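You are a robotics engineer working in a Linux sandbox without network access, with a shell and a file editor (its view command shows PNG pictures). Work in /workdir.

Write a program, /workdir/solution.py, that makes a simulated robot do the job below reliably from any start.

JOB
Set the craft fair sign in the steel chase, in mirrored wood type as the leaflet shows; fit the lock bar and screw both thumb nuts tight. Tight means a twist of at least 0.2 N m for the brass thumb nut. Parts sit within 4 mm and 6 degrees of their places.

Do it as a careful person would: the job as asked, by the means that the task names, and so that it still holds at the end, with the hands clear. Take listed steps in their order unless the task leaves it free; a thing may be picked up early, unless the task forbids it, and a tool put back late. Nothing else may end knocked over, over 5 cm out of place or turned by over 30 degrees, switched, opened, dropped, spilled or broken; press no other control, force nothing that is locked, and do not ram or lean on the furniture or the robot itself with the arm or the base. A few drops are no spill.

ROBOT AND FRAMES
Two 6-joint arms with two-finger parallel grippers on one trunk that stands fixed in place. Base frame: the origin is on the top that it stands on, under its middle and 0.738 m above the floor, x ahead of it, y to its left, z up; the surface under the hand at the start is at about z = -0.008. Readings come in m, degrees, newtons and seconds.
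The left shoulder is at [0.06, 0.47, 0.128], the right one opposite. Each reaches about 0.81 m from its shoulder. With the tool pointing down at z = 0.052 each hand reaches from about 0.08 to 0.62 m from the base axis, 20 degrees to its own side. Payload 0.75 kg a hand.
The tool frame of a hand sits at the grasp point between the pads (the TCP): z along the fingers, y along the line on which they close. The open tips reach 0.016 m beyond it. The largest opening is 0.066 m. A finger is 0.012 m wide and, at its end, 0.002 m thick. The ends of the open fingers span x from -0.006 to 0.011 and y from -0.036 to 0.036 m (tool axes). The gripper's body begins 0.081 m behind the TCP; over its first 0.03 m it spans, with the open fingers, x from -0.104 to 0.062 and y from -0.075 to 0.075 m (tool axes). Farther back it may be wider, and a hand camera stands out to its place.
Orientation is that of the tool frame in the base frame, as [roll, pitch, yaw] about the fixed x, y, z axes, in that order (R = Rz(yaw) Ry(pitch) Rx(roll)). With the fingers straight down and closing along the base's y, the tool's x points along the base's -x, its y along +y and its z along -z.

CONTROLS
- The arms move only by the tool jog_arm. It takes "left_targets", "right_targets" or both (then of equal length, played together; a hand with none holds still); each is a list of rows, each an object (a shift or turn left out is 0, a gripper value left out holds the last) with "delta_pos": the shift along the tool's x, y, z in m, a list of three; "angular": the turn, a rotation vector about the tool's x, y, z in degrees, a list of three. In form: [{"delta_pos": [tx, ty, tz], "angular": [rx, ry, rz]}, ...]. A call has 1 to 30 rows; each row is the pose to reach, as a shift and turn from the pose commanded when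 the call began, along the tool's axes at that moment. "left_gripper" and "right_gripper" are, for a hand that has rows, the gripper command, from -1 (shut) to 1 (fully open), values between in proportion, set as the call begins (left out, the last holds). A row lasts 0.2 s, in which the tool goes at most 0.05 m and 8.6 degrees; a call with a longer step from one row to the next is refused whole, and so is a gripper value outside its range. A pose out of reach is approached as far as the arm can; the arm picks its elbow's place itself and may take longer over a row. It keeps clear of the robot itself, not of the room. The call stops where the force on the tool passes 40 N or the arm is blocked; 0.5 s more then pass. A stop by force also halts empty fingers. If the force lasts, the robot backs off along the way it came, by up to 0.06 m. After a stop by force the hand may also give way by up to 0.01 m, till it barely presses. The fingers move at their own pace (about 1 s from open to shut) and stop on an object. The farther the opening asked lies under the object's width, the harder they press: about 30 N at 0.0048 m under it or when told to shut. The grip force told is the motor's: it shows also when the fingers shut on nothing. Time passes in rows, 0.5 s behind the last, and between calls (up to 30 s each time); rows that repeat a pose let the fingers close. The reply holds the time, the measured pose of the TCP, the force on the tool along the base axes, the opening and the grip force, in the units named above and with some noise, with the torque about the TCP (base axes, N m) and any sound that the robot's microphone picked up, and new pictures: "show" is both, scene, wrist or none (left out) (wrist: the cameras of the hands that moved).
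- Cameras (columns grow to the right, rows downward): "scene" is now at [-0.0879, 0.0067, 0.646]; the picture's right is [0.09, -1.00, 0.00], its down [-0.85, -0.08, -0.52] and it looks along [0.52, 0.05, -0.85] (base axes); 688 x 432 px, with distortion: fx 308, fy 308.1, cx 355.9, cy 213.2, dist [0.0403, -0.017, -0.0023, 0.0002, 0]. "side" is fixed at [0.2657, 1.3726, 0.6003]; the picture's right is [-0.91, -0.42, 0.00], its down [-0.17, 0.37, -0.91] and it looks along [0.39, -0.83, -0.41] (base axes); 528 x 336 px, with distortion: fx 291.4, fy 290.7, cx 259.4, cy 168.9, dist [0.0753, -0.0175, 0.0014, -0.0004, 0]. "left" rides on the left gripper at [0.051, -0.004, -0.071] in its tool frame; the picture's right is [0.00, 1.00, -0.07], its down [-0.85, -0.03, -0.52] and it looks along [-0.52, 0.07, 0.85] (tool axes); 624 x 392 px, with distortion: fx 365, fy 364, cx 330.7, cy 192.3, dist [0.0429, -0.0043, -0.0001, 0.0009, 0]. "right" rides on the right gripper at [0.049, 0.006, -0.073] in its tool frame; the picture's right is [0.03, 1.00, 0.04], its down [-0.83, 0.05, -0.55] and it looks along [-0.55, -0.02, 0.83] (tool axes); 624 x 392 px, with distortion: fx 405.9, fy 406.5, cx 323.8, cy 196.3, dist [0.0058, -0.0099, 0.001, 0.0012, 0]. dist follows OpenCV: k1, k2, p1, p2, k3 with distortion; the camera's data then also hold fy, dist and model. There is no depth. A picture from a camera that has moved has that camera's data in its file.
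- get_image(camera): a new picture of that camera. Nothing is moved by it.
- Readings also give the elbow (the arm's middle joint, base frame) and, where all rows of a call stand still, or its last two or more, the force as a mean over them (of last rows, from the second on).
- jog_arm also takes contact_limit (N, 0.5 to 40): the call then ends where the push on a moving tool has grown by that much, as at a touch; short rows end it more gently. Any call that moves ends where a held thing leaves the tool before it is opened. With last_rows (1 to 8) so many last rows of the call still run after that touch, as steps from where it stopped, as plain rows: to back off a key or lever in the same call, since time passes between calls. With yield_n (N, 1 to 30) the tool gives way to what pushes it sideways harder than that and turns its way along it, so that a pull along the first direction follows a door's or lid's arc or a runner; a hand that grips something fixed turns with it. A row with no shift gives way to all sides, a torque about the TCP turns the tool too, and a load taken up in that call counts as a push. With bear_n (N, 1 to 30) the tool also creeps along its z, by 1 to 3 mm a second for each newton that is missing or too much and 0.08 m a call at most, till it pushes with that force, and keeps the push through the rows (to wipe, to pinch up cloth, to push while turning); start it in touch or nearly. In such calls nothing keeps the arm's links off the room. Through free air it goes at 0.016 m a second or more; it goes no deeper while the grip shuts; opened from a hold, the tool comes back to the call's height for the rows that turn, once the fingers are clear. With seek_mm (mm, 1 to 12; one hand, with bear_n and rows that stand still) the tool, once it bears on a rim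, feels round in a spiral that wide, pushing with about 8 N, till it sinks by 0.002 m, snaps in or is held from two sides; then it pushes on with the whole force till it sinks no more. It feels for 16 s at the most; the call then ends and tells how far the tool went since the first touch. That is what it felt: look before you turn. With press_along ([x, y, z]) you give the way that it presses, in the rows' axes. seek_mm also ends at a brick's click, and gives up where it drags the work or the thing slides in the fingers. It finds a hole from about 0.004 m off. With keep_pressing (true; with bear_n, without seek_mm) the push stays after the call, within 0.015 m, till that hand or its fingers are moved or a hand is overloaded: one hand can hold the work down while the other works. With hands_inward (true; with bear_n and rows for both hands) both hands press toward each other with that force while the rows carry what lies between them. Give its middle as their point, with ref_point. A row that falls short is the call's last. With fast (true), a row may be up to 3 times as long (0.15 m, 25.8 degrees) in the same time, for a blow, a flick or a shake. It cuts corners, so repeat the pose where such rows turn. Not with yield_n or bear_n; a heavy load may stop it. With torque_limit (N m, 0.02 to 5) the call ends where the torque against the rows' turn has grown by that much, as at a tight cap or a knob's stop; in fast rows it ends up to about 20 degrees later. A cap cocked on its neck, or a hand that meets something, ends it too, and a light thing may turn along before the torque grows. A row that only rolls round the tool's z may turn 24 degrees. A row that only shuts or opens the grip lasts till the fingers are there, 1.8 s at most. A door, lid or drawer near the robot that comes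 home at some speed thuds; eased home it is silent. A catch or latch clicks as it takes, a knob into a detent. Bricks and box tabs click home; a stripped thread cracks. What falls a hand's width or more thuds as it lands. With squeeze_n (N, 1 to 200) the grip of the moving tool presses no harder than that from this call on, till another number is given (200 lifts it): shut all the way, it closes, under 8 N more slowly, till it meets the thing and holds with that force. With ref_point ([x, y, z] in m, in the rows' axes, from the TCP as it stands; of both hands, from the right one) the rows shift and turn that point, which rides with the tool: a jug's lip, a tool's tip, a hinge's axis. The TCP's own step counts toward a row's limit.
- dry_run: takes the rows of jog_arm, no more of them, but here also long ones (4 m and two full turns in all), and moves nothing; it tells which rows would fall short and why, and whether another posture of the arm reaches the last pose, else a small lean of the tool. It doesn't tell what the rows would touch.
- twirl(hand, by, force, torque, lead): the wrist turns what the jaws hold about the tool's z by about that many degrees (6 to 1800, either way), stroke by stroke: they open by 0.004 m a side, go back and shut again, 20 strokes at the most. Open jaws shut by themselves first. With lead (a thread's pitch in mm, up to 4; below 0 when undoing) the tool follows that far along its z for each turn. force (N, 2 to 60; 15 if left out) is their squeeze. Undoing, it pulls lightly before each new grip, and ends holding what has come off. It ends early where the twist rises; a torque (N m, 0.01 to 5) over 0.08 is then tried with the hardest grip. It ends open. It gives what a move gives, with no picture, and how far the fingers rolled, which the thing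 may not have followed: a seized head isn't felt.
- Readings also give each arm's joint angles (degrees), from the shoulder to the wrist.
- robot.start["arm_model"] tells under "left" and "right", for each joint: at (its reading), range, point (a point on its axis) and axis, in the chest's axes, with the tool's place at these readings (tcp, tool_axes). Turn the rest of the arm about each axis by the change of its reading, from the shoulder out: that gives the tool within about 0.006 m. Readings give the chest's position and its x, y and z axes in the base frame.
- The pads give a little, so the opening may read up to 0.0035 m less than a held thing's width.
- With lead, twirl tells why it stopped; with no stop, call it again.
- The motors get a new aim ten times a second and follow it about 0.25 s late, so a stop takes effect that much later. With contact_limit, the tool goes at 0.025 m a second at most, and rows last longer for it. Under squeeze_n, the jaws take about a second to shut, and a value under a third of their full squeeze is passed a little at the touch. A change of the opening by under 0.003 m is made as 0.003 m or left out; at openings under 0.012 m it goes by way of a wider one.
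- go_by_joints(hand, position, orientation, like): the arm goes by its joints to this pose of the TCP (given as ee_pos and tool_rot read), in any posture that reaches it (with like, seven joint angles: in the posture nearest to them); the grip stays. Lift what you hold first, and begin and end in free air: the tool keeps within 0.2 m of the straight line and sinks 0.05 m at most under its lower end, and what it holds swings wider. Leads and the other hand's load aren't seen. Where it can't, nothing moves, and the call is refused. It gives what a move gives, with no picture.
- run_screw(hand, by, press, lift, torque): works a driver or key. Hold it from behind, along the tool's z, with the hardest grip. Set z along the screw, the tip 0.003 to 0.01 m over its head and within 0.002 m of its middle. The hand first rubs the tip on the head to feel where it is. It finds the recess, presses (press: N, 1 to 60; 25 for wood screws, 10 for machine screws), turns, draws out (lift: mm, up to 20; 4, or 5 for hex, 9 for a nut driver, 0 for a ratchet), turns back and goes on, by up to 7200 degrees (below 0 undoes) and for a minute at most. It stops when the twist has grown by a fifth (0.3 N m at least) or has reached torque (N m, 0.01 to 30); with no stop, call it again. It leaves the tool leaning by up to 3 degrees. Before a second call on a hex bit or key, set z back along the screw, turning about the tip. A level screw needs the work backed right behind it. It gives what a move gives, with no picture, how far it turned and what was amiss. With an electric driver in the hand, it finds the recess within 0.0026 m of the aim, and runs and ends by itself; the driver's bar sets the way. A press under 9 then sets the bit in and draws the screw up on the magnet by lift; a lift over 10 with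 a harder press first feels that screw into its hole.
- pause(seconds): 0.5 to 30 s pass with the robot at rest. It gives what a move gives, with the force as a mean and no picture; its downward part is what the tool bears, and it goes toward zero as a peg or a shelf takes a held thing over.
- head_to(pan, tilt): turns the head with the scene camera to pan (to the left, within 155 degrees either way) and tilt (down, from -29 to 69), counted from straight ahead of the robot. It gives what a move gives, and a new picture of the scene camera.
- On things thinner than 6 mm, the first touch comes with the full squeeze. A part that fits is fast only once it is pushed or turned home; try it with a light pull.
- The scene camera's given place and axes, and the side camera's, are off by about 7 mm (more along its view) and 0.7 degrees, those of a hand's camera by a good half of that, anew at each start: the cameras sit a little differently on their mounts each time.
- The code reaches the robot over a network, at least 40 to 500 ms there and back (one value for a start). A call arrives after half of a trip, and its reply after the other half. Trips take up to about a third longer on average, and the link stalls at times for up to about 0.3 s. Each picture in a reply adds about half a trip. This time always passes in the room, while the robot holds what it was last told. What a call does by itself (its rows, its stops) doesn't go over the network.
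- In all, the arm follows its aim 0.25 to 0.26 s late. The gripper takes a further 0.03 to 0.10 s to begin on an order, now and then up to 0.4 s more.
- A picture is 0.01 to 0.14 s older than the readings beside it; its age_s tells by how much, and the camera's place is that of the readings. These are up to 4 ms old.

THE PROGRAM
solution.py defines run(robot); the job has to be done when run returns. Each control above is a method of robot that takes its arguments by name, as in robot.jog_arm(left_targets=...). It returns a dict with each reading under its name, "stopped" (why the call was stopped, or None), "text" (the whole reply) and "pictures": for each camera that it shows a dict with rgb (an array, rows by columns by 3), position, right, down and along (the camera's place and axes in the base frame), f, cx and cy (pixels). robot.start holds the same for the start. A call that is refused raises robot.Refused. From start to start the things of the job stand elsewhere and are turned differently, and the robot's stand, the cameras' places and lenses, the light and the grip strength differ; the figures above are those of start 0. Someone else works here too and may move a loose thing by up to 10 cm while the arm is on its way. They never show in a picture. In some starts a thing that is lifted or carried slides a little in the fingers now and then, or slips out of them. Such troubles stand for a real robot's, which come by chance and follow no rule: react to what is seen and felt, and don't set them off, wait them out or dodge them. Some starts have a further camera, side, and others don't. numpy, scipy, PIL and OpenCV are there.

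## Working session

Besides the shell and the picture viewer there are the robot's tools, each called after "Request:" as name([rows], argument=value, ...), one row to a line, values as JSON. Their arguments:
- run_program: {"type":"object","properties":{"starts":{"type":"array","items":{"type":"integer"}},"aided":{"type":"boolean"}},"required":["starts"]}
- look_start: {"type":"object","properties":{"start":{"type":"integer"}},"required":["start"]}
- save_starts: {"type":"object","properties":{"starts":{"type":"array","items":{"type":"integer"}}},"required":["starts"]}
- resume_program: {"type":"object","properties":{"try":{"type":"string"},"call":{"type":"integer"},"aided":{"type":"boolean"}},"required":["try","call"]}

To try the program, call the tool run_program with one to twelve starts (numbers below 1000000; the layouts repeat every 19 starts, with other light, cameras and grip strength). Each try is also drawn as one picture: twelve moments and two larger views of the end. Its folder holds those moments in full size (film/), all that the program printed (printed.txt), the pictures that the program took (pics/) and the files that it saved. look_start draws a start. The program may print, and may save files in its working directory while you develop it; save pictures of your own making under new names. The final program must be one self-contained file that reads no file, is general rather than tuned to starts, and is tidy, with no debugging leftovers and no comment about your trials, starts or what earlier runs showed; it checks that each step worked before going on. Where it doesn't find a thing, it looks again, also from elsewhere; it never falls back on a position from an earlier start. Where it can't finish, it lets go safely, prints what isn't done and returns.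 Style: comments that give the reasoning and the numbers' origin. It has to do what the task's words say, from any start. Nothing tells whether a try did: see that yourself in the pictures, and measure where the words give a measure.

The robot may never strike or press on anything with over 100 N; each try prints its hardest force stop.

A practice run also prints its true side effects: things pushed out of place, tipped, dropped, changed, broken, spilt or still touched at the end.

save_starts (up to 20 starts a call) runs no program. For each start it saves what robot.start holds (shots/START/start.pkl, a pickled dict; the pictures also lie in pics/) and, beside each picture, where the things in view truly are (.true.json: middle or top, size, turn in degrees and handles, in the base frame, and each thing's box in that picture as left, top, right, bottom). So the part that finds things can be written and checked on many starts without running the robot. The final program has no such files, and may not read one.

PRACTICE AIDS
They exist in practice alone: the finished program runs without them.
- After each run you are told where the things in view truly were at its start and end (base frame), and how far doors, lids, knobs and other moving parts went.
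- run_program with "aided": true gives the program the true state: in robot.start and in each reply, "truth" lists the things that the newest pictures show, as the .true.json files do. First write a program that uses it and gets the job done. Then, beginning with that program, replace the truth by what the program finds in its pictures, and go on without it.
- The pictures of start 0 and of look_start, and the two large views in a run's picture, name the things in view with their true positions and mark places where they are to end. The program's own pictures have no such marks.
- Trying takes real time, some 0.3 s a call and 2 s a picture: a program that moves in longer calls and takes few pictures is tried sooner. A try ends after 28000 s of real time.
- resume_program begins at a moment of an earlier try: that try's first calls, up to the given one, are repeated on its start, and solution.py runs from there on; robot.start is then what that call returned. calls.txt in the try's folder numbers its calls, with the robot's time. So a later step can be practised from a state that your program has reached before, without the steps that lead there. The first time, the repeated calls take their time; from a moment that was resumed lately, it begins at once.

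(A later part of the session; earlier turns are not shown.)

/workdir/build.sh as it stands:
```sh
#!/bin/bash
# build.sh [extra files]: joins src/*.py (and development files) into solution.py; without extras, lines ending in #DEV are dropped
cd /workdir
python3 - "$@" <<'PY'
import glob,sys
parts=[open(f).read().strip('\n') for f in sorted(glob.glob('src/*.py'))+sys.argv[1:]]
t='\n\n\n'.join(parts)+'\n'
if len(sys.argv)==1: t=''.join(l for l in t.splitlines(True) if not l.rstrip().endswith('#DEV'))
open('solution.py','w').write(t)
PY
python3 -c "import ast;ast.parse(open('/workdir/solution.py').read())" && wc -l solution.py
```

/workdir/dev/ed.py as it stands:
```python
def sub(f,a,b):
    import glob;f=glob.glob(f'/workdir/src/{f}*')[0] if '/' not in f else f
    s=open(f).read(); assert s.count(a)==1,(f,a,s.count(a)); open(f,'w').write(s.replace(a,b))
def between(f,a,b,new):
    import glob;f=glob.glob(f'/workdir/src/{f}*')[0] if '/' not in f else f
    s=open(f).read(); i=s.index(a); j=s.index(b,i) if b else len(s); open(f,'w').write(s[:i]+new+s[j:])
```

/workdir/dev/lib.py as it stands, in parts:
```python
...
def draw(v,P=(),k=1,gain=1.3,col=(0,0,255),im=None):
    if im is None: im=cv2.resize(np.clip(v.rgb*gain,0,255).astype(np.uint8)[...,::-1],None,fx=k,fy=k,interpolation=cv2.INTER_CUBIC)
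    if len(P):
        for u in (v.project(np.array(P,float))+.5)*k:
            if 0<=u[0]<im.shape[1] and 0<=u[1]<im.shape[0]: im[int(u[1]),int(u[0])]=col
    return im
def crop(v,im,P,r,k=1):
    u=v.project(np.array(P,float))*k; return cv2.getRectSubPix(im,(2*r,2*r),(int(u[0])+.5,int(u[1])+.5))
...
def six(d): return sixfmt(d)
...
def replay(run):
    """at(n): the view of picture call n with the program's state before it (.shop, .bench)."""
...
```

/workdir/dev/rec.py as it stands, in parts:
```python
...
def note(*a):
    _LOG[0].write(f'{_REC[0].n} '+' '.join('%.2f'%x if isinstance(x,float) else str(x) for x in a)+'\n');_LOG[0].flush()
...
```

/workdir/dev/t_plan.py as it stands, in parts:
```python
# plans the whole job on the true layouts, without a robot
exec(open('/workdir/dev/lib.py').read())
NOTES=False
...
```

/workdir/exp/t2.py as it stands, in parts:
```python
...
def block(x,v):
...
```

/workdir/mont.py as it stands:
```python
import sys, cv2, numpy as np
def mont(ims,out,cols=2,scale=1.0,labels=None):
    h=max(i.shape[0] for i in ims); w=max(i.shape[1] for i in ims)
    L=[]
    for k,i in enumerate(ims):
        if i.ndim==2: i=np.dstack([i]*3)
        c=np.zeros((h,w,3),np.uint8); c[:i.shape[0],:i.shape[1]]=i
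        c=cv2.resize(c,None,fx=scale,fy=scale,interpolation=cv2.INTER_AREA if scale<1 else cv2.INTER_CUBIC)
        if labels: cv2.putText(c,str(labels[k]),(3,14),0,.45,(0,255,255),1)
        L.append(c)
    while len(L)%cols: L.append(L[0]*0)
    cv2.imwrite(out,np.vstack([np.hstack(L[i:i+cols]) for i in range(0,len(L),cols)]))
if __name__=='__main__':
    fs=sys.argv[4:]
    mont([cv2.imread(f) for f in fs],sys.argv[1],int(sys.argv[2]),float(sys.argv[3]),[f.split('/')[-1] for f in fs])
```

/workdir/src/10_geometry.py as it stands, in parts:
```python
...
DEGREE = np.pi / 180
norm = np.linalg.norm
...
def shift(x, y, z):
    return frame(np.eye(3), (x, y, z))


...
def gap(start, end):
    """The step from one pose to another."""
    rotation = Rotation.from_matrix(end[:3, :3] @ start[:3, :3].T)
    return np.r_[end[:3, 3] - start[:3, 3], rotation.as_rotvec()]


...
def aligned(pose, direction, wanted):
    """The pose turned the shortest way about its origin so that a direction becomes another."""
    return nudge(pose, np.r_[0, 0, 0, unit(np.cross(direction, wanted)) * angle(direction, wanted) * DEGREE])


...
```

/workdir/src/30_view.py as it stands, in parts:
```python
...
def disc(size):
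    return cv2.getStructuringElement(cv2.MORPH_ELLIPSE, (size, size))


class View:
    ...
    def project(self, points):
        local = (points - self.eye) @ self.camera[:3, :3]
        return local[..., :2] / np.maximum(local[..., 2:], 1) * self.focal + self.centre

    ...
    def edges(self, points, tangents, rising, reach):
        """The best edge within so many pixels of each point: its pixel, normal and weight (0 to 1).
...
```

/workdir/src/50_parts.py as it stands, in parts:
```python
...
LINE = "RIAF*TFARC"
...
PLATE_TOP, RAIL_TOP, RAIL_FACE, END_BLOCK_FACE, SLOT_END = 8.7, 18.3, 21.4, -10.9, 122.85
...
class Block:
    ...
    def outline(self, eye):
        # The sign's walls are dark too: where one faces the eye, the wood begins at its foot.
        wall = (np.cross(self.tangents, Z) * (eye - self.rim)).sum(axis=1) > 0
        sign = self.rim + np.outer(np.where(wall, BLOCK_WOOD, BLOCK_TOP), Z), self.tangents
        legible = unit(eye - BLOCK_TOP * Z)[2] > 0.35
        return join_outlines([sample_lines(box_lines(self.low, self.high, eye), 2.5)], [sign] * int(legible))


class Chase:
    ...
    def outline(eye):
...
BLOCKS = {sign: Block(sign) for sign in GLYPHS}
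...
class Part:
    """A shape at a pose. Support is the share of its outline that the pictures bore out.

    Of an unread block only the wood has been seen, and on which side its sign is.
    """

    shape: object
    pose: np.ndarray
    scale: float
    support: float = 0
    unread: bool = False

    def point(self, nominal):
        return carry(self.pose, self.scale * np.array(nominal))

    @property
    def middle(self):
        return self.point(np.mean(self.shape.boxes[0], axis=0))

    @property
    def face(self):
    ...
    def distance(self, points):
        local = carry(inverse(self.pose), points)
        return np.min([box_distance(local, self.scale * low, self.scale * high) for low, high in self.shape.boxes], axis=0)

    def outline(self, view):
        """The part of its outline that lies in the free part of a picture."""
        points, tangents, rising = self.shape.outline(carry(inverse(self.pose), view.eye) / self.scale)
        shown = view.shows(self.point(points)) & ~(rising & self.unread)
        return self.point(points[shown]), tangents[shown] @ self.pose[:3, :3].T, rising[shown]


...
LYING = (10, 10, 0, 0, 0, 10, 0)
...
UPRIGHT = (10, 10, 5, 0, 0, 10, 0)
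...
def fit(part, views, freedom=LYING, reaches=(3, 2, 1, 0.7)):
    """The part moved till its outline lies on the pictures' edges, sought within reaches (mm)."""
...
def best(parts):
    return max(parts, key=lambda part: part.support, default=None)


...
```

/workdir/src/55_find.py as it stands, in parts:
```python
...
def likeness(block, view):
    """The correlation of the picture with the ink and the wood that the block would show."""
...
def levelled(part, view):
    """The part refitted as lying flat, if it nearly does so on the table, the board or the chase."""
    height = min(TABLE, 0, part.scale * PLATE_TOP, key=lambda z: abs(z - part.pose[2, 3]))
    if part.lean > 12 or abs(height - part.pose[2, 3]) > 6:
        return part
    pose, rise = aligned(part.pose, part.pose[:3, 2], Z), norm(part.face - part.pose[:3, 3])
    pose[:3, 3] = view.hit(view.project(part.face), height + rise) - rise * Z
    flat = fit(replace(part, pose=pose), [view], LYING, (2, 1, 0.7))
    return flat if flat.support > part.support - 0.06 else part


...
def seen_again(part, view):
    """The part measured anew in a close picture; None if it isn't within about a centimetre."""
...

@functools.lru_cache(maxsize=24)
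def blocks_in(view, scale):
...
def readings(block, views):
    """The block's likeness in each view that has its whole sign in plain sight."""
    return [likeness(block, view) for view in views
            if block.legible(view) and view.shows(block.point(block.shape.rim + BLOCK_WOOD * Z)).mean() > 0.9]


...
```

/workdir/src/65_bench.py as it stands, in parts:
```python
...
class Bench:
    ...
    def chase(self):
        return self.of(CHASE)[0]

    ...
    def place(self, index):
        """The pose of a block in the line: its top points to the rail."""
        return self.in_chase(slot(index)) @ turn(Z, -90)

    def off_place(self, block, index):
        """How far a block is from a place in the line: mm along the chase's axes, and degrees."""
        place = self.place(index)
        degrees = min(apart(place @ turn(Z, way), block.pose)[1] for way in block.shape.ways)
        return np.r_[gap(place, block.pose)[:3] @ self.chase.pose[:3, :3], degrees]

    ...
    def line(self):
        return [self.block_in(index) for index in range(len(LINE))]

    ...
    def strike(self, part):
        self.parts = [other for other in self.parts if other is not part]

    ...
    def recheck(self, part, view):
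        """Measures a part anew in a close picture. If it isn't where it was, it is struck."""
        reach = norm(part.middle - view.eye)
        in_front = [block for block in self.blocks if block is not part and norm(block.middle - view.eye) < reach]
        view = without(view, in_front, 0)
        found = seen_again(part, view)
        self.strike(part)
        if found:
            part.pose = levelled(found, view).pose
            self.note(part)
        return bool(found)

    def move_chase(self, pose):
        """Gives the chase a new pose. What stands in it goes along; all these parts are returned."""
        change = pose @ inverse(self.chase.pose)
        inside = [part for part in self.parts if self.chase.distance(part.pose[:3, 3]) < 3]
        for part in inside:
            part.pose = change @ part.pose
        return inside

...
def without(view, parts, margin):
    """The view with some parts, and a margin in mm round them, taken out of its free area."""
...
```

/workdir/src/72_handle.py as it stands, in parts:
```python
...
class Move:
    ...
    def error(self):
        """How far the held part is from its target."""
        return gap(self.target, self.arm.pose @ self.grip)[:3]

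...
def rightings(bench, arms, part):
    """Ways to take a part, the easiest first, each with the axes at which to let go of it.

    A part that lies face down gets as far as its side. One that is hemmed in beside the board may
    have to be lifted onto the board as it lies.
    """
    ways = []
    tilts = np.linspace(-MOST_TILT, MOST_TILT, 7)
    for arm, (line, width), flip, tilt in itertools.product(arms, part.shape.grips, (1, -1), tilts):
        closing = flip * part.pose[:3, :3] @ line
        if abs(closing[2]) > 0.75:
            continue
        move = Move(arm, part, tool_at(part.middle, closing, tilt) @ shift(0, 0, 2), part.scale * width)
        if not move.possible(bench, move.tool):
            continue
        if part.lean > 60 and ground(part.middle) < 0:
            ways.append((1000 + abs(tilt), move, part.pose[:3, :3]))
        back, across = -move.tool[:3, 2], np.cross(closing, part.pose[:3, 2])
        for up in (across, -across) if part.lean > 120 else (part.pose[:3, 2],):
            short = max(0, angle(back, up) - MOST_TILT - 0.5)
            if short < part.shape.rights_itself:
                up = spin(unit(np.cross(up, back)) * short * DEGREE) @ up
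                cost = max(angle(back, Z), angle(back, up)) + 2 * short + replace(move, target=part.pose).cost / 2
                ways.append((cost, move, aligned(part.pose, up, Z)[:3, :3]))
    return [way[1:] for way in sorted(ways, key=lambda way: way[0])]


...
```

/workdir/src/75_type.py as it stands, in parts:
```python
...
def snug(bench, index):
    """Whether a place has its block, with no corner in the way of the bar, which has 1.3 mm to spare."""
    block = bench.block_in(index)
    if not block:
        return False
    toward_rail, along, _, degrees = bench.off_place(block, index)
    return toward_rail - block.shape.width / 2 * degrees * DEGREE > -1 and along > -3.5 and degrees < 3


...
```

```bash
cd /workdir; cut -c1-200 runs/018_start4/notes.txt | grep -v chase; echo; cut -c1-200 runs/018_start0/notes.txt | grep -E "move|off|low|home|PUT|placed|end"
```

```text
30 mount [-1.06  4.49 -6.11 -0.31  0.03 -0.31] 1.00 0.08
44 mount [ 0.32 -4.9   0.86  0.08  0.17 -0.02] 1.00 0.05
44 survey 1.00 RAF*RCIFAT 2 1
44 move letter R [-62. 285.  11.] 0 left True [-40. 110.   9.] tilt 0 0
49   down [-0.28 -0.14  0.04]
50   shut -1.1 [-0.39  0.04 -0.86] 32.5
53   held [-0.82  0.09 -0.52 -0.29 -0.47 -0.42] 0.87
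56   low [-3.91 -2.58  2.22]
57   home [-0.53 -0.64  0.45] [-2.8, -2.1, 12.3]
60   placed True [-0.26 -0.62 -0.    0.   -0.   -0.06]
60   off 0 [-0.23 -0.63 -0.    0.1 ]
60 move letter I [-138.  404.   11.] 0 left True [-40.  90.   9.] tilt 0 0
64   down [-0.41 -0.48  0.83]
65   shut -1.1 [-0.51 -0.06  0.52] 33.7
68   held [-0.99 -0.15  0.99  0.66 -0.19  0.27] 0.81
72   low [-3.82 -4.48  0.55]
73   home [-0.55  0.27  0.88] [-2.6, 0.4, 6.7]
76   placed True [ 0.29 -0.4   1.72  0.68 -1.84 -0.65]
76   off 1 [-0.23  0.15 -0.    0.07] [ 0.4  -0.4   1.72  2.08]
76 move letter A [ -54. -236.   11.] 0 right False [ 37. -74.   0.] tilt 0 0
81   down [-0.58 -0.43 -0.41]
82   shut -1.0 [-0.97 -0.84 -1.69] 33.1
85   held [-1.63  0.02 -1.42 -0.02 -1.04  0.5 ] 0.80
89   placed True [-0.59 -1.39 -0.   -0.    0.   -0.25]
89 move letter A [ 36. -75.  11.] 0 left True [-39.  69.   9.] tilt 10 10
94   down [-1.17  0.47 -0.15]
96   shut -1.1 [ 0.24  0.59 -2.28] 32.8
99   held [-1.36 -0.02 -1.54 -0.13  0.   -0.47] 0.78
101   low [-4.32 -2.07  1.17]
102   home [-0.36 -1.81 -0.15] [-2.3, -3.3, 5.5]
105   placed True [-0.29 -1.64 -0.    0.    0.   -0.21]
105   off 2 [-0.23  0.15 -0.    0.07] [ 0.43 -2.89  1.75  6.14] [-0.35 -1.73 -0.    0.2 ]
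105 move letter I [-40.  89.  21.] 6 left True [-40.  91.   9.] tilt 2 6
109   down [-0.06  0.91 -1.42]
115   shut -0.8 [-0.34 -1.91  2.14] 33.1
119   held [ 3.07 -1.09  4.31  3.11  7.31  0.64] 0.84
121   low [ -4.43 -12.41   7.68]
121   PUT AWAY [33.300000000000004]
128 search [36. 92.  0.]
128 IN THE WAY letter A
129 end: sim 312.60 real 296.43 cpu 24.31

44 move letter R [-169. -246.   11.] 0 right False [ 37. -74.   0.] tilt 0 0
56   placed True [-0.55 -0.61 -0.    0.    0.   -0.41]
56 move letter R [ 36. -75.  11.] 0 left True [-40. 136.   9.] tilt 0 0
70   low [-3.81 -2.84  1.78]
71   home [-0.15 -0.47  0.21] [-2.7, 1.0, 11.9]
74   placed True [-0.33 -0.45 -0.    0.    0.    0.02]
74   off 0 [-0.11 -0.27 -0.    0.04]
74 move letter I [-133.  363.   11.] 0 left True [-40. 116.   9.] tilt 0 0
86   low [-3.16 -3.31  1.27]
87   home [-0.53 -0.37  0.48] [-4.1, 1.3, 8.5]
90   placed True [-0.3  -0.42 -0.    0.    0.   -0.02]
90   off 1 [-0.24  0.04 -0.    0.13] [-0.14 -0.42 -0.    0.02]
90 move letter A [-101.  244.   11.] 0 left True [-41.  96.   9.] tilt 0 0
102   low [-3.13 -3.18  1.77]
103   home [-0.59 -0.78  0.1 ] [-2.2, 0.1, 11.1]
106   placed True [-0.36 -0.67 -0.    0.    0.    0.01]
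106   off 2 [-0.24  0.04 -0.    0.13] [-0.13 -0.49  1.3   1.45] [-0.31 -0.68 -0.    0.05]
106 move letter F [-73. 403.  11.] 0 left True [-42.  71.   9.] tilt 0 0
118   low [-4.25 -4.88  1.61]
119   home [-0.34 -0.57  0.31] [-3.2, -0.5, 10.6]
122   placed True [ 0.37 -0.88  1.67  0.96 -2.26 -0.35]
122   off 3 [-0.16 -3.6   1.17  7.5 ] [-0.35 -0.27 -0.    0.04] [ 0.51 -0.71  1.67  2.49]
122 move letter I [-41. 114.  21.] 8 left True [-41. 116.   9.] tilt 0 8
134   placed True [ 1.71 11.31  0.    0.    0.    0.61]
135 end: sim 359.40 real 337.67 cpu 25.63
```

```bash
cd /workdir && cat > dev/t_line.py <<'E'
exec(open('dev/lib.py').read())
ims=[];lab=[]
for run,n,k in (('018_start4',76,1),('018_start4',105,1),('018_start0',122,3),('018_start0',122,1)):
    at=replay(run);v=at(n);b=v.bench;p=Part(BLOCKS[LINE[k]],b.place(k),b.scale)
    f=fit(p,[v],LYING,(2,1,.7));l=seen_again(p,v)
    print(run,n,k,'flat',b.off_place(f,k),f.support,likeness(f,v),'free',b.off_place(l,k),l.support,likeness(l,v))
    im=draw(v,f.outline(v)[0],k=4);im=crop(v,im,f.face,250,4);ims.append(cv2.dilate((im[...,2:]==255)*(im[...,1:2]==0)*np.uint8(255),disc(3))[...,None]|im);lab.append(str(n))
mont(ims,'v/a.png',2,1,lab)
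E
python3 dev/t_line.py
```

```text
018_start4 76 1 flat [-0.25  0.01  0.    0.05] 0.7997342709763476 0.9739287259492456 free [ 0.29 -0.4   1.72  2.07] 0.8609692735899385 0.986570305365271
018_start4 105 1 flat [-0.26 -0.16  0.    0.29] 0.40662560535118525 0.6612400637702214 free [-0.93  0.27  1.73  3.45] 0.7211787499672713 0.9495044359877907
018_start0 122 3 flat [-0.4  -0.71  0.    0.03] 0.7663744926285507 0.9714615784499604 free [ 0.41 -0.87  1.67  2.48] 0.8472566464743425 0.9706313654225632
018_start0 122 1 flat [-0.35 -0.35  0.    0.08] 0.6704031617273437 0.9546907799020888 free [ 0.72 -1.44  0.99  3.83] 0.6948571972690889 0.9783270773868769
```

View /workdir/v/a.png

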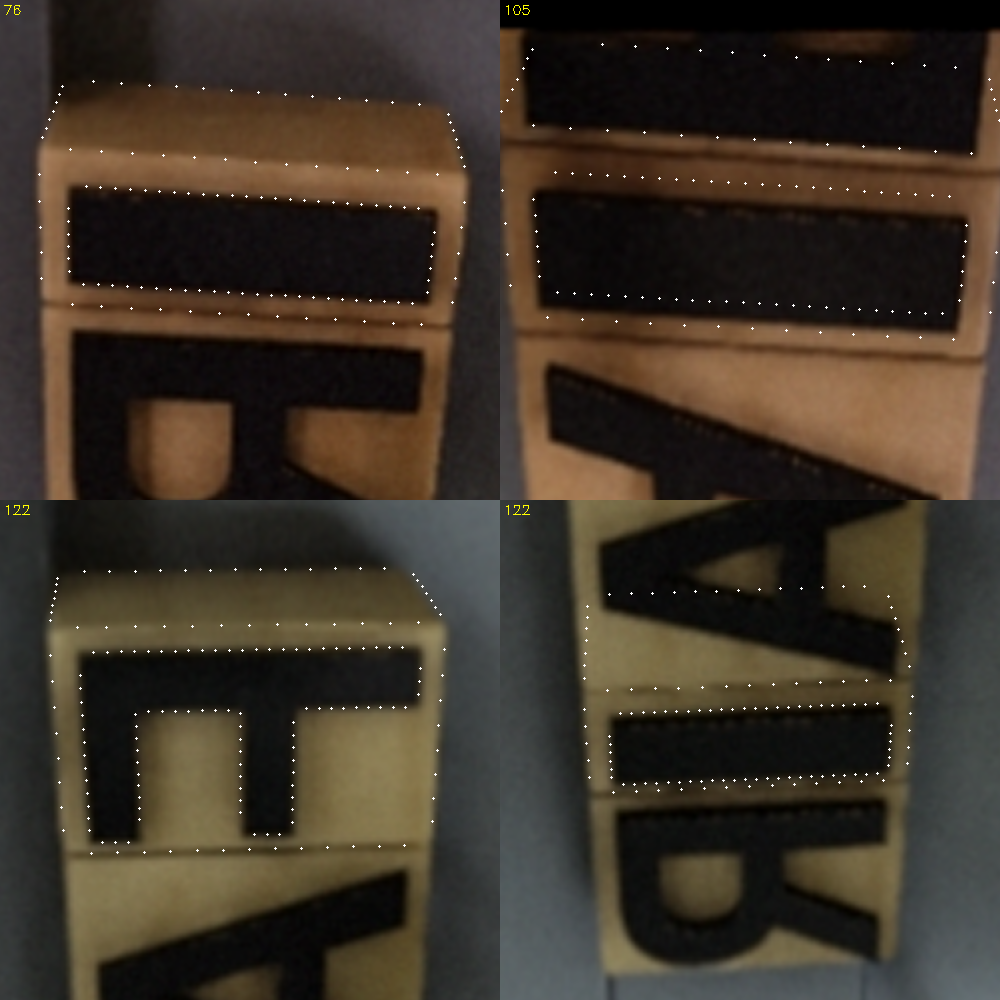

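```bash
cd /workdir && python3 - <<'E'
exec(open('dev/ed.py').read())
sub('50','''    Of an unread block only the wood has been seen, and on which side its sign is.
''','''    Of an unread block only the wood has been seen, and on which side its sign is. Of a packed one
    only the sign counts, as its neighbours hide its edges.
''')
sub('50','''    unread: bool = False
''','''    unread: bool = False
    packed: bool = False
''')
sub('50','& ~(rising & self.unread)','& ~np.where(rising, self.unread, self.packed)')
E
cat > dev/t_line.py <<'E'
exec(open('dev/lib.py').read())
for run in ('018_start4','018_start0'):
  at=replay(run)
  for n in at.calls:
    if n<45 or n>123: continue
    v=at(n);b=at.shop(n,n+1).bench
    for p in b.blocks:
      if readings(p,[v]) and norm(p.middle-v.eye)<190:
        k=b.line.index(p) if p in b.line else None
        q=replace(p,packed=True,pose=p.pose if k is None else b.place(k))
        f=fit(q,[v],LYING);u=fit(f,[v],UPRIGHT,(1,1,.7,.7))
        print(n,p.shape.sign,k,'flat',six(gap(q.pose,f.pose))[[0,1,5]],'%.2f %.2f'%(f.support,likeness(f,v)),'z %.2f %.2f'%(gap(f.pose,u.pose)[2],u.support))
E
python3 dev/t_line.py
```

```text
47 R None flat [-0.03  0.04  0.03] 0.96 0.96 z 0.41 0.96
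60 R 0 flat [-0.28 -0.61 -0.11] 0.89 0.96 z 0.71 0.91
62 A None flat [-0.17  0.12 -0.16] 0.90 0.97 z 0.25 0.90
62 I None flat [-0.01  0.03  0.01] 0.94 0.99 z 0.93 0.97
68 R 0 flat [-0.06  1.38  0.62] 0.21 0.00 z -0.85 0.21
76 I 1 flat [-0.15  0.01 -0.08] 0.89 0.98 z 1.68 0.99
76 R 0 flat [-0.23  0.17 -0.04] 0.92 0.97 z 1.10 0.96
79 A None flat [-0.13  0.03  0.06] 0.84 0.96 z 1.55 0.91
89 A None flat [-0.12 -0.02  0.01] 0.87 0.97 z 1.53 0.93
92 A None flat [-0.05 -0.01  0.01] 0.92 0.98 z 1.04 0.95
99 I 1 flat [-0.4  -1.34  0.06] 0.77 0.95 z 1.93 0.96
105 A 2 flat [-0.4  -1.75 -0.26] 0.88 0.98 z 1.32 0.95
105 I 1 flat [-0.52 -1.5  -0.03] 0.81 0.93 z 1.79 0.97
107 R 0 flat [-0.31 -1.02  0.05] 0.84 0.94 z 1.31 0.90
107 A 2 flat [-0.42 -1.37 -0.29] 0.89 0.97 z 1.49 0.94
107 I None flat [ 0.01 -0.   -0.  ] 0.95 0.96 z 0.15 0.95
119 R 0 flat [1.34 0.38 0.81] 0.31 0.00 z -1.21 0.32
119 A 2 flat [ 1.12 -0.49  0.31] 0.09 0.00 z -0.09 0.09
46 R None flat [-0.   -0.02 -0.02] 0.96 0.97 z 0.34 0.97
56 R None flat [-0.01 -0.04  0.02] 0.96 0.98 z 0.45 0.97
59 R None flat [-0.   -0.   -0.02] 0.98 0.97 z 0.05 0.98
74 R 0 flat [-0.16 -0.27 -0.02] 0.92 0.97 z 1.12 0.97
77 C None flat [-0.29  0.11 -1.33] 0.83 0.96 z -0.12 0.82
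77 I None flat [ 0.01 -0.01  0.02] 0.99 0.99 z 0.14 0.99
84 R 0 flat [-0.89  0.47 -0.39] 0.17 0.00 z -1.29 0.17
90 I 1 flat [-0.26 -0.4  -0.  ] 0.95 0.98 z 1.17 0.99
90 R 0 flat [-0.25  0.05  0.15] 0.96 0.97 z 0.64 0.97
92 A None flat [ 0.02 -0.03  0.14] 0.93 0.97 z 0.70 0.95
99 I 1 flat [-0.29 -0.69 -0.  ] 0.92 0.97 z 1.17 0.96
106 A 2 flat [-0.36 -0.67 -0.04] 0.88 0.97 z 1.06 0.91
106 I 1 flat [-0.32 -0.26  0.16] 0.87 0.97 z 1.41 0.95
109 F None flat [-0.01  0.02 -0.03] 0.95 0.96 z 0.37 0.95
115 R 0 flat [-0.41 -0.04  0.18] 0.94 0.95 z 0.35 0.94
115 A 2 flat [ 1.26 -0.54 -0.73] 0.19 0.25 z -0.75 0.20
115 I 1 flat [-0.36  0.7   0.18] 0.57 0.75 z 1.13 0.61
122 R 0 flat [-0.34  0.03  0.05] 0.93 0.94 z 0.31 0.94
122 F 3 flat [-0.38 -0.55 -0.14] 0.90 0.97 z 1.67 0.96
122 I 1 flat [-0.29 -0.13 -0.05] 0.96 0.97 z 0.20 0.96
122 A 2 flat [-0.38 -0.25  0.07] 0.91 0.97 z 0.76 0.92
```

```bash
cd /workdir && python3 - <<'E'
exec(open('dev/ed.py').read())
sub('55','''    return flat if flat.support > part.support - 0.06 else part
''','''    # Nothing here is thin enough to prop a part up by a mm or two, so that much is the fit's error.
    nearly = part.lean < 5 and abs(height - part.pose[2, 3]) < 3
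    return flat if flat.support > part.support - (0.25 if nearly else 0.06) else part
''')
sub('55','''@functools.lru_cache(maxsize=24)''','''def seen_in_line(block, view):
    """A block measured anew as standing on the chase's plate, if it does."""
    pose = aligned(block.pose, block.pose[:3, 2], Z)
    pose[2, 3] = block.scale * PLATE_TOP
    found = best(fit(replace(block, pose=pose @ shift(along, 0, 0), packed=True), [view]) for along in (0, 3, -3))
    return found if found.support > 0.65 and likeness(found, view) > 0.85 else None


@functools.lru_cache(maxsize=24)''')
between('65','        reach = norm(part.middle - view.eye)','    def move_chase','''        in_line = part in self.blocks and part.lean < 8 and self.chase.distance(part.pose[:3, 3]) < 3
        found = in_line and seen_in_line(part, view)
        if not found:
            reach = norm(part.middle - view.eye)
            view = without(view, [block for block in self.blocks if norm(block.middle - view.eye) < reach], 0)
            found = seen_again(part, view)
            found = found and levelled(found, view)
        self.strike(part)
        if found:
            part.pose = found.pose
            self.note(part)
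        return bool(found)

''')
sub('65','in_line = part in self.blocks and','in_line = isinstance(part.shape, Block) and')
sub('72','''    for arm, (line, width), flip, tilt in itertools.product(arms, part.shape.grips, (1, -1), tilts):''','''    # The fingertips reach just past the part's middle, but in the chase they stay above the rail.
    depth = -3 if bench.chase.distance(part.middle) < 15 else 2
    for arm, (line, width), flip, tilt in itertools.product(arms, part.shape.grips, (1, -1), tilts):''')
sub('72','closing, tilt) @ shift(0, 0, 2),','closing, tilt) @ shift(0, 0, depth),')
sub('75','''    return toward_rail - block.shape.width / 2 * degrees * DEGREE > -1 and along > -3.5 and degrees < 3''','''    return abs(toward_rail) + block.shape.width / 2 * degrees * DEGREE < 1.1 and along > -3.5 and degrees < 3''')
E
./build.sh dev/rec.py
```

```text
2460 solution.py
```

Request:
run_program(starts=[4,0], aided=true)

```text
start 4: the program ran to its end; ended at 828 s after 343 calls; force stops 0; side effects: none; picture: runs/019_start4/film.png
truly, at the start (base frame, m): steel type chase middle [0.317, 0.069, 0.018], turned -91.0 degrees; letter r block middle [0.304, 0.354, 0.014], turned -48.0 degrees; letter i block middle [0.23, 0.475, 0.014], turned -144.0 degrees; letter a block middle [0.302, -0.167, 0.014], turned -71.0 degrees; letter f block middle [0.397, 0.376, 0.014], turned -174.0 degrees; flower block middle [0.399, -0.156, 0.014], turned -19.0 degrees; letter t block middle [0.236, 0.283, 0.014], turned -80.0 degrees; letter f block middle [0.28, -0.258, 0.014], turned 0.0 degrees; letter a block middle [0.297, 0.47, 0.014], turned -75.0 degrees; letter r block middle [0.377, -0.255, 0.014], turned 78.0 degrees; letter c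 block middle [0.325, -0.322, 0.014], turned 92.0 degrees; lock bar middle [0.218, -0.019, 0.008], turned -91.0 degrees; brass thumb nut middle [0.501, 0.189, 0.01], turned 70.0 degrees; brass thumb nut middle [0.46, 0.021, 0.01], turned 100.0 degrees; blue work board middle [0.361, 0.068, -0.003], turned -91.0 degrees; typesetting leaflet middle [0.66, 0.023, 0.123], turned -92.0 degrees
truly, at the end (base frame, m): steel type chase middle [0.317, 0.069, 0.018], turned -91.0 degrees; letter r block middle [0.323, 0.179, 0.023], turned -91.0 degrees; letter i block middle [0.323, 0.159, 0.023], turned -91.0 degrees; letter a block middle [0.322, 0.138, 0.023], turned -91.0 degrees; letter f block middle [0.322, 0.113, 0.023], turned -91.0 degrees; flower block middle [0.321, 0.087, 0.023], turned 89.0 degrees; letter t block middle [0.321, 0.06, 0.023], turned -91.0 degrees; letter f block middle [0.32, 0.038, 0.023], turned -91.0 degrees; letter a block middle [0.32, 0.013, 0.023], turned -91.0 degrees; letter r block middle [0.32, -0.014, 0.023], turned -91.0 degrees; letter c block middle [0.319, -0.04, 0.023], turned -91.0 degrees; lock bar middle [0.292, 0.069, 0.018], turned -91.0 degrees; brass thumb nut middle [0.301, 0.275, 0.01], turned 107.0 degrees; brass thumb nut middle [0.267, 0.264, 0.01], turned 110.0 degrees; purple t-shirt middle [0.324, -0.495, 0.023], its own corners (two of the hem, then the upper outer ends) [[0.237, -0.502, -0.008], [0.311, -0.49, -0.008], [0.369, -0.595, -0.008], [0.266, -0.419, -0.008]], the middle of its top edge [0.411, -0.523, -0.008], 21% lying open; yellow round brick middle [0.274, 0.423, -0.186], turned 89.0 degrees
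Not done: the work board was not found, so nothing is set. 0 of 10 blocks are not set, the lock bar is on, and 2 of 2 thumb nuts are not tight.

start 0: the program ran to its end; ended at 1214 s after 431 calls; force stops 0; side effects: none; picture: runs/019_start0/film.png
truly, at the start (base frame, m): steel type chase middle [0.293, 0.107, 0.019], turned -95.0 degrees; letter r block middle [0.242, -0.282, 0.014], turned -111.0 degrees; letter i block middle [0.227, 0.447, 0.014], turned 150.0 degrees; letter a block middle [0.252, 0.325, 0.014], turned 113.0 degrees; letter f block middle [0.289, 0.483, 0.014], turned -124.0 degrees; flower block middle [0.127, -0.255, 0.002], turned -179.0 degrees; letter t block middle [0.463, 0.319, 0.014], turned -149.0 degrees; letter f block middle [0.302, -0.243, 0.014], turned 4.0 degrees; letter a block middle [0.29, -0.303, 0.014], turned 163.0 degrees; letter r block middle [0.157, -0.16, 0.014], turned 175.0 degrees; letter c block middle [0.285, 0.404, 0.014], turned 121.0 degrees; lock bar middle [0.205, 0.084, 0.009], turned 88.0 degrees; brass thumb nut middle [0.452, 0.265, 0.011], turned -48.0 degrees; brass thumb nut middle [0.44, -0.063, 0.011], turned 66.0 degrees; blue work board middle [0.339, 0.077, -0.002], turned -93.0 degrees; typesetting leaflet middle [0.652, 0.093, 0.124], turned -93.0 degrees
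truly, at the end (base frame, m): steel type chase middle [0.293, 0.107, 0.019], turned -95.0 degrees; letter r block middle [0.289, 0.024, 0.024], turned -95.0 degrees; letter i block middle [0.305, 0.194, 0.024], turned -95.0 degrees; letter a block middle [0.383, 0.171, 0.014], turned -74.0 degrees; letter f block middle [0.301, 0.149, 0.024], turned -95.0 degrees; flower block middle [0.299, 0.123, 0.024], turned -95.0 degrees; letter t block middle [0.296, 0.097, 0.024], turned -95.0 degrees; letter f block middle [0.294, 0.075, 0.024], turned -95.0 degrees; letter a block middle [0.292, 0.051, 0.024], turned -95.0 degrees; letter r block middle [0.219, 0.203, 0.014], turned -141.0 degrees; letter c block middle [0.287, -0.002, 0.024], turned -95.0 degrees; lock bar middle [0.269, 0.109, 0.018], turned 85.0 degrees; brass thumb nut middle [0.452, 0.265, 0.011], turned -48.0 degrees; brass thumb nut middle [0.44, -0.063, 0.011], turned 66.0 degrees; purple t-shirt middle [0.282, -0.485, 0.024], its own corners (two of the hem, then the upper outer ends) [[0.194, -0.489, -0.007], [0.269, -0.479, -0.007], [0.323, -0.587, -0.007], [0.227, -0.407, -0.007]], the middle of its top edge [0.368, -0.516, -0.007], 21% lying open; blue work board middle [0.34, 0.077, -0.002], turned -93.0 degrees
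Not done: the work board was not found, so nothing is set. 7 of 10 blocks are not set, the lock bar is not on, and 2 of 2 thumb nuts are not tight.
```

```bash
cd /workdir; cut -c1-330 runs/019_start4/notes.txt | awk '/inspected/{f=1} f||/ off |GONE|PUT|MISS|search|>/' | grep -v " chase .* [01]\.[6-90][0-9] "| cut -c1-300 | head -120
```

```text
59   off 0 [-0.28 -0.42 -0.    0.04]
73   off 1 [-0.14  0.11 -0.    0.12] [-0.04 -0.58 -0.    0.42]
91   MISSED
108   off 2 [-0.14  0.11 -0.    0.12] [-0.45 -1.39 -0.    0.13] [-0.37 -1.57 -0.    0.01]
124   off 3 [-0.26  0.04 -0.    0.28] [-0.46 -0.07 -0.    0.03] [-0.28 -0.78 -0.    0.12]
141   off 4 [-0.46 -0.07 -0.    0.03] [-0.03 -1.32 -0.    0.06] [-0.15 -1.18 -0.    0.03]
157   off 5 [-0.03 -1.32 -0.    0.06] [-0.34 -1.02 -0.    0.1 ] [-0.26 -1.6  -0.    0.02]
174   off 6 [-0.4  -0.68 -0.    0.03] [-0.1  -1.03 -0.    0.04] [-0.25 -1.39 -0.    0.25]
189   off 7 [-0.21 -0.67 -0.    0.11] [-0.25 -0.85 -0.    0.08] [-0.18 -1.22 -0.    0.01]
206   off 8 [-0.25 -0.85 -0.    0.08] [-0.18 -1.22 -0.    0.01] [-0.37 -0.54 -0.    0.17]
223   off 9 [-0.78 -0.14 -0.    0.19] [-0.64 -0.43 -0.    0.37] [-0.59 -0.63 -0.    0.95]
229 inspected [-0.34 -0.17 -0.    0.02] [-0.44 -0.23 -0.    0.03] [-0.49 -0.37 -0.    0.1 ] [-0.52 -0.57 -0.    0.11] [-0.23 -0.09 -0.    0.18] [-0.25  0.   -0.    0.12] [-0.36  0.   -0.    0.19] [-0.52 -0.23 -0.    0.14] [-0.5  -0.34 -0.    0.03] [-0.42 -0.51 -0.    0.94]
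236   end [-0.02  0.24 -0.41 -0.16 -0.35  0.  ] 0.99
237   end [ 0.03 -0.5  -0.85  0.62 -0.08  0.07] 0.99
239   down [ 0.43 -0.58 -0.51] [-0.25 -0.61 -0.53]
240   shut -0.6 [ 0.22 -0.29 -1.4 ] 32.9 -0.6 [-0.14 -1.4  -1.41] 32.5
243   held [-0.24  0.04 -0.85 -0.03  0.76 -0.14] 0.92
244   held [ 1.41  0.09 -0.39 -0.16  0.05  0.17] 0.95
246   held [ 0.08  0.08 -0.03 -0.6   0.35  0.03] 0.93
247   held [-0.12  0.06  0.15 -0.16 -0.17  0.03] 0.95
252   over stud [0.26 0.05 1.08] [ 0.47 -0.38  1.58]
253   on stud [-0.89 -0.17 -5.41] [ 0.25 -0.34 -6.21]
254   held [-0.08  0.02 -0.    0.14 -0.81 -0.22] 0.93
254   chase [0. 0. 0.] 0 10
255   held [ 0.11  0.1  -0.12 -0.45  0.06 -0.09] 0.95
256   down [-0.76 -0.85  7.25] [-0.1  -0.62  7.23]
259   seated [-0.14 -0.45 -2.84  0.17 -0.26  0.01] 0.56
260   seated [ 0.15 -0.2  -1.68 -0.07  0.2  -0.  ] 0.55
260 move thumb nut [137. 123.   8.] 0 left True [-69. 170.  27.] tilt 0 0
266   down [-0.08  0.46 -0.92]
267   shut -0.7 [ 0.01  0.97 -1.62] 32.9
270   held [ 0.83  0.1  -1.12 -0.61  0.54 -0.  ] 0.93
270   chase [ 0.47  0.11 -0.03] 0.47 57
272   held [ 0.21 -0.06 -0.18  0.38  0.47 -0.01] 0.94
277   over stud [  3.71 -10.38   4.87]
278   on stud [-0.35  0.69 -5.03]
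279   held [ 0.45  0.02 -0.44 -0.1   0.66 -0.  ] 0.93
282   chase [ 0.44 -0.11 -0.02] 0.22 32
282   placed False [ 0.  0.  0.  0. -0.  0.]
282 move thumb nut [100. -45.   8.] 0 left False [52. 30.  0.] tilt 13 13
286   down [-0.83  1.71 -2.77]
291   shut -0.4 [ 1.13 -2.17  2.34] 32.5
294   held [-1.45  0.16  0.64 -0.56  0.22 -0.13] 0.80
298   placed True [ 0.34 -0.09  0.    0.   -0.    0.  ]
298 move thumb nut [52. 30.  8.] 0 left True [-70. 185.  27.] tilt 0 0
302   down [-0.45  0.44 -0.96]
303   shut -0.4 [-0.35  0.64 -1.46] 33.1
306   held [ 0.5   0.02 -1.03 -0.16  0.28 -0.  ] 0.93
306   chase [ 0.54 -0.   -0.04] 0.26 56
308   held [ 0.08  0.05 -0.13 -0.17  0.02  0.  ] 0.90
308 LOST
308   PUT AWAY [23.0]
342 mount [-3.14 -9.34 -1.61 -0.13  0.02  0.16] 0.48 0.07
343 end: sim 827.50 real 781.72 cpu 36.63
```

```bash
cd /workdir && awk '$1>=224 && /chase/' runs/019_start4/notes.txt | cut -c1-80; cat dev/cmdlog.py; python3 dev/cmdlog.py 019_start4 271 278; cat > dev/t_ch.py <<'E'
exec(open('dev/lib.py').read())
at=replay(sys.argv[1]);ims=[]
for n in map(int,sys.argv[2:]):
    v=at(n);b=v.bench;im=draw(v)
    for u in v.project(b.chase.outline(v)[0]): cv2.circle(im,(int(u[0]+.5),int(u[1]+.5)),1,(0,255,0),-1)
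    ims.append(im);print(n,v.ok,b.chase.pose[:3,3])
mont(ims,'v/a.png',2,1,sys.argv[2:])
E
python3 dev/t_ch.py 019_start4 246 254 259 260 270 279
```

```text
225   chase [-0.   -0.04  0.01] 0.90 153
227   chase [-0.57 -0.48  0.11] 0.68 196
229   chase [ 0.22  0.3  -0.06] 0.82 194
243   chase [0.22 0.15 0.01] 0.97 26
244   chase [-0.06  0.08  0.01] 0.97 26
246   chase [ 0.12 -0.   -0.  ] 0.98 19
247   chase [-0.09  0.13  0.  ] 0.99 21
254   chase [0. 0. 0.] 0 10
255   chase [-0.06  0.17  0.  ] 0.99 14
259   chase [ 0.22 -1.2   0.01] 0.78 64
260   chase [-0.18  0.78  0.  ] 0.57 57
270   chase [ 0.47  0.11 -0.03] 0.47 57
272   chase [ 0.49 -0.1  -0.02] 0.61 45
279   chase [ 0.59  0.01 -0.03] 0.19 26
282   chase [ 0.44 -0.11 -0.02] 0.22 32
306   chase [ 0.54 -0.   -0.04] 0.26 56
308   chase [-0.41  0.08  0.02] 0.17 37
# cmdlog.py run first last: commanded and read joints, forces
exec(open('/workdir/dev/lib.py').read())
R=records(sys.argv[1]);a,b=int(sys.argv[2]),int(sys.argv[3])
L={h:Linkage(s) for h,s in SIDES.items()}
C={h:rpose(R[0][2],h) for h in L}
for n,(name,k,r) in enumerate(R):
    if not n or isinstance(r,str): continue
    hs=[]
    if name=='go_by_joints':
        C[k['hand']]=frame(Rotation.from_euler('xyz',k['orientation'],degrees=True).as_matrix(),1000*np.array(k['position']));hs=[k['hand']]
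    elif name=='jog_arm':
        for h in L:
            if h+'_targets' in k:
                t=k[h+'_targets'][-1];hs.append(h)
                C[h]=C[h]@frame(spin(np.array(t['angular'])*DEGREE),1000*np.array(t['delta_pos']))
                if r['stopped']: C[h]=rpose(r,h)
    elif 'hand' in k: hs=[k['hand']]
    if a<=n<=b:
        for h in hs:
            P=rpose(r,h);q=L[h].joints(P);c=L[h].joints(C[h]);sag,tr=Linkage.friction(q)
            print(n,h[0],len(k.get(h+'_targets',[])),'t%.1f'%r['time'],'pos',P[:3,3],'cmd-pos',C[h][:3,3]-P[:3,3],'lead/trail',(c-q+sag)/tr,'F',np.array(r[h+'_ft_force']),'w %.1f'%(1000*r[h+'_width']),'STOP' if r['stopped'] else '')
271 l 12 t673.2 pos [292.8 253.8  55.8] cmd-pos [0.82 0.22 1.37] lead/trail [ 0.36  0.81  0.82 -2.27 -0.19  0.71] F [ 0.7 -1.4  3. ] w 22.7 
272 l 1 t674.0 pos [292.8 253.8  55.8] cmd-pos [0.82 0.22 1.37] lead/trail [ 0.36  0.81  0.82 -2.27 -0.19  0.71] F [-0.4 -0.7  3.4] w 22.7 
273 l 3 t675.4 pos [292.8 258.6  56.5] cmd-pos [ 3.69 -3.57  4.22] lead/trail [ 0.74  1.11 -1.18 -1.87  0.64  1.77] F [-4.   5.4 -0.7] w 22.7 
274 l 1 t676.3 pos [293.7 257.5  56.5] cmd-pos [ 2.89 -5.13  3.94] lead/trail [ 0.96  1.18 -1.22  0.93 -0.04 -0.09] F [-3.4  4.6  0.5] w 22.7 
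275 l 1 t677.1 pos [293.5 257.3  56.6] cmd-pos [ 1.99 -3.58  3.88] lead/trail [ 0.68  0.99 -0.86  0.78  0.94 -1.76] F [-3.3  4.2 -0.6] w 22.7 
276 l 1 t678.0 pos [292.6 260.6  55.2] cmd-pos [ 1.12 -2.1   7.95] lead/trail [ 0.3  -0.97  0.26  0.8   0.83  0.3 ] F [ 5.3 -5.5 -2.3] w 22.7 
277 l 1 t678.9 pos [293.7 257.8  57.4] cmd-pos [ 2.4  -4.72  9.51] lead/trail [ 1.93 -0.87 -0.65 -0.78  0.53  3.02] F [-0.6  0.  -4. ] w 22.7 
278 l 10 t681.5 pos [289.8 269.   47.5] cmd-pos [ 2.59 -1.24  7.21] lead/trail [-0.75 -0.82  0.22 -0.48  0.46 -1.25] F [ 5.4 -6.8 -2.7] w 22.7 
246 True [-43.94   0.09  -0.  ]
254 True [-43.91   0.21  -0.  ]
259 True [-43.98   0.39  -0.  ]
260 True [-43.76  -0.82  -0.  ]
270 True [-43.93  -0.04  -0.  ]
279 True [-43.44  -0.14  -0.  ]
```

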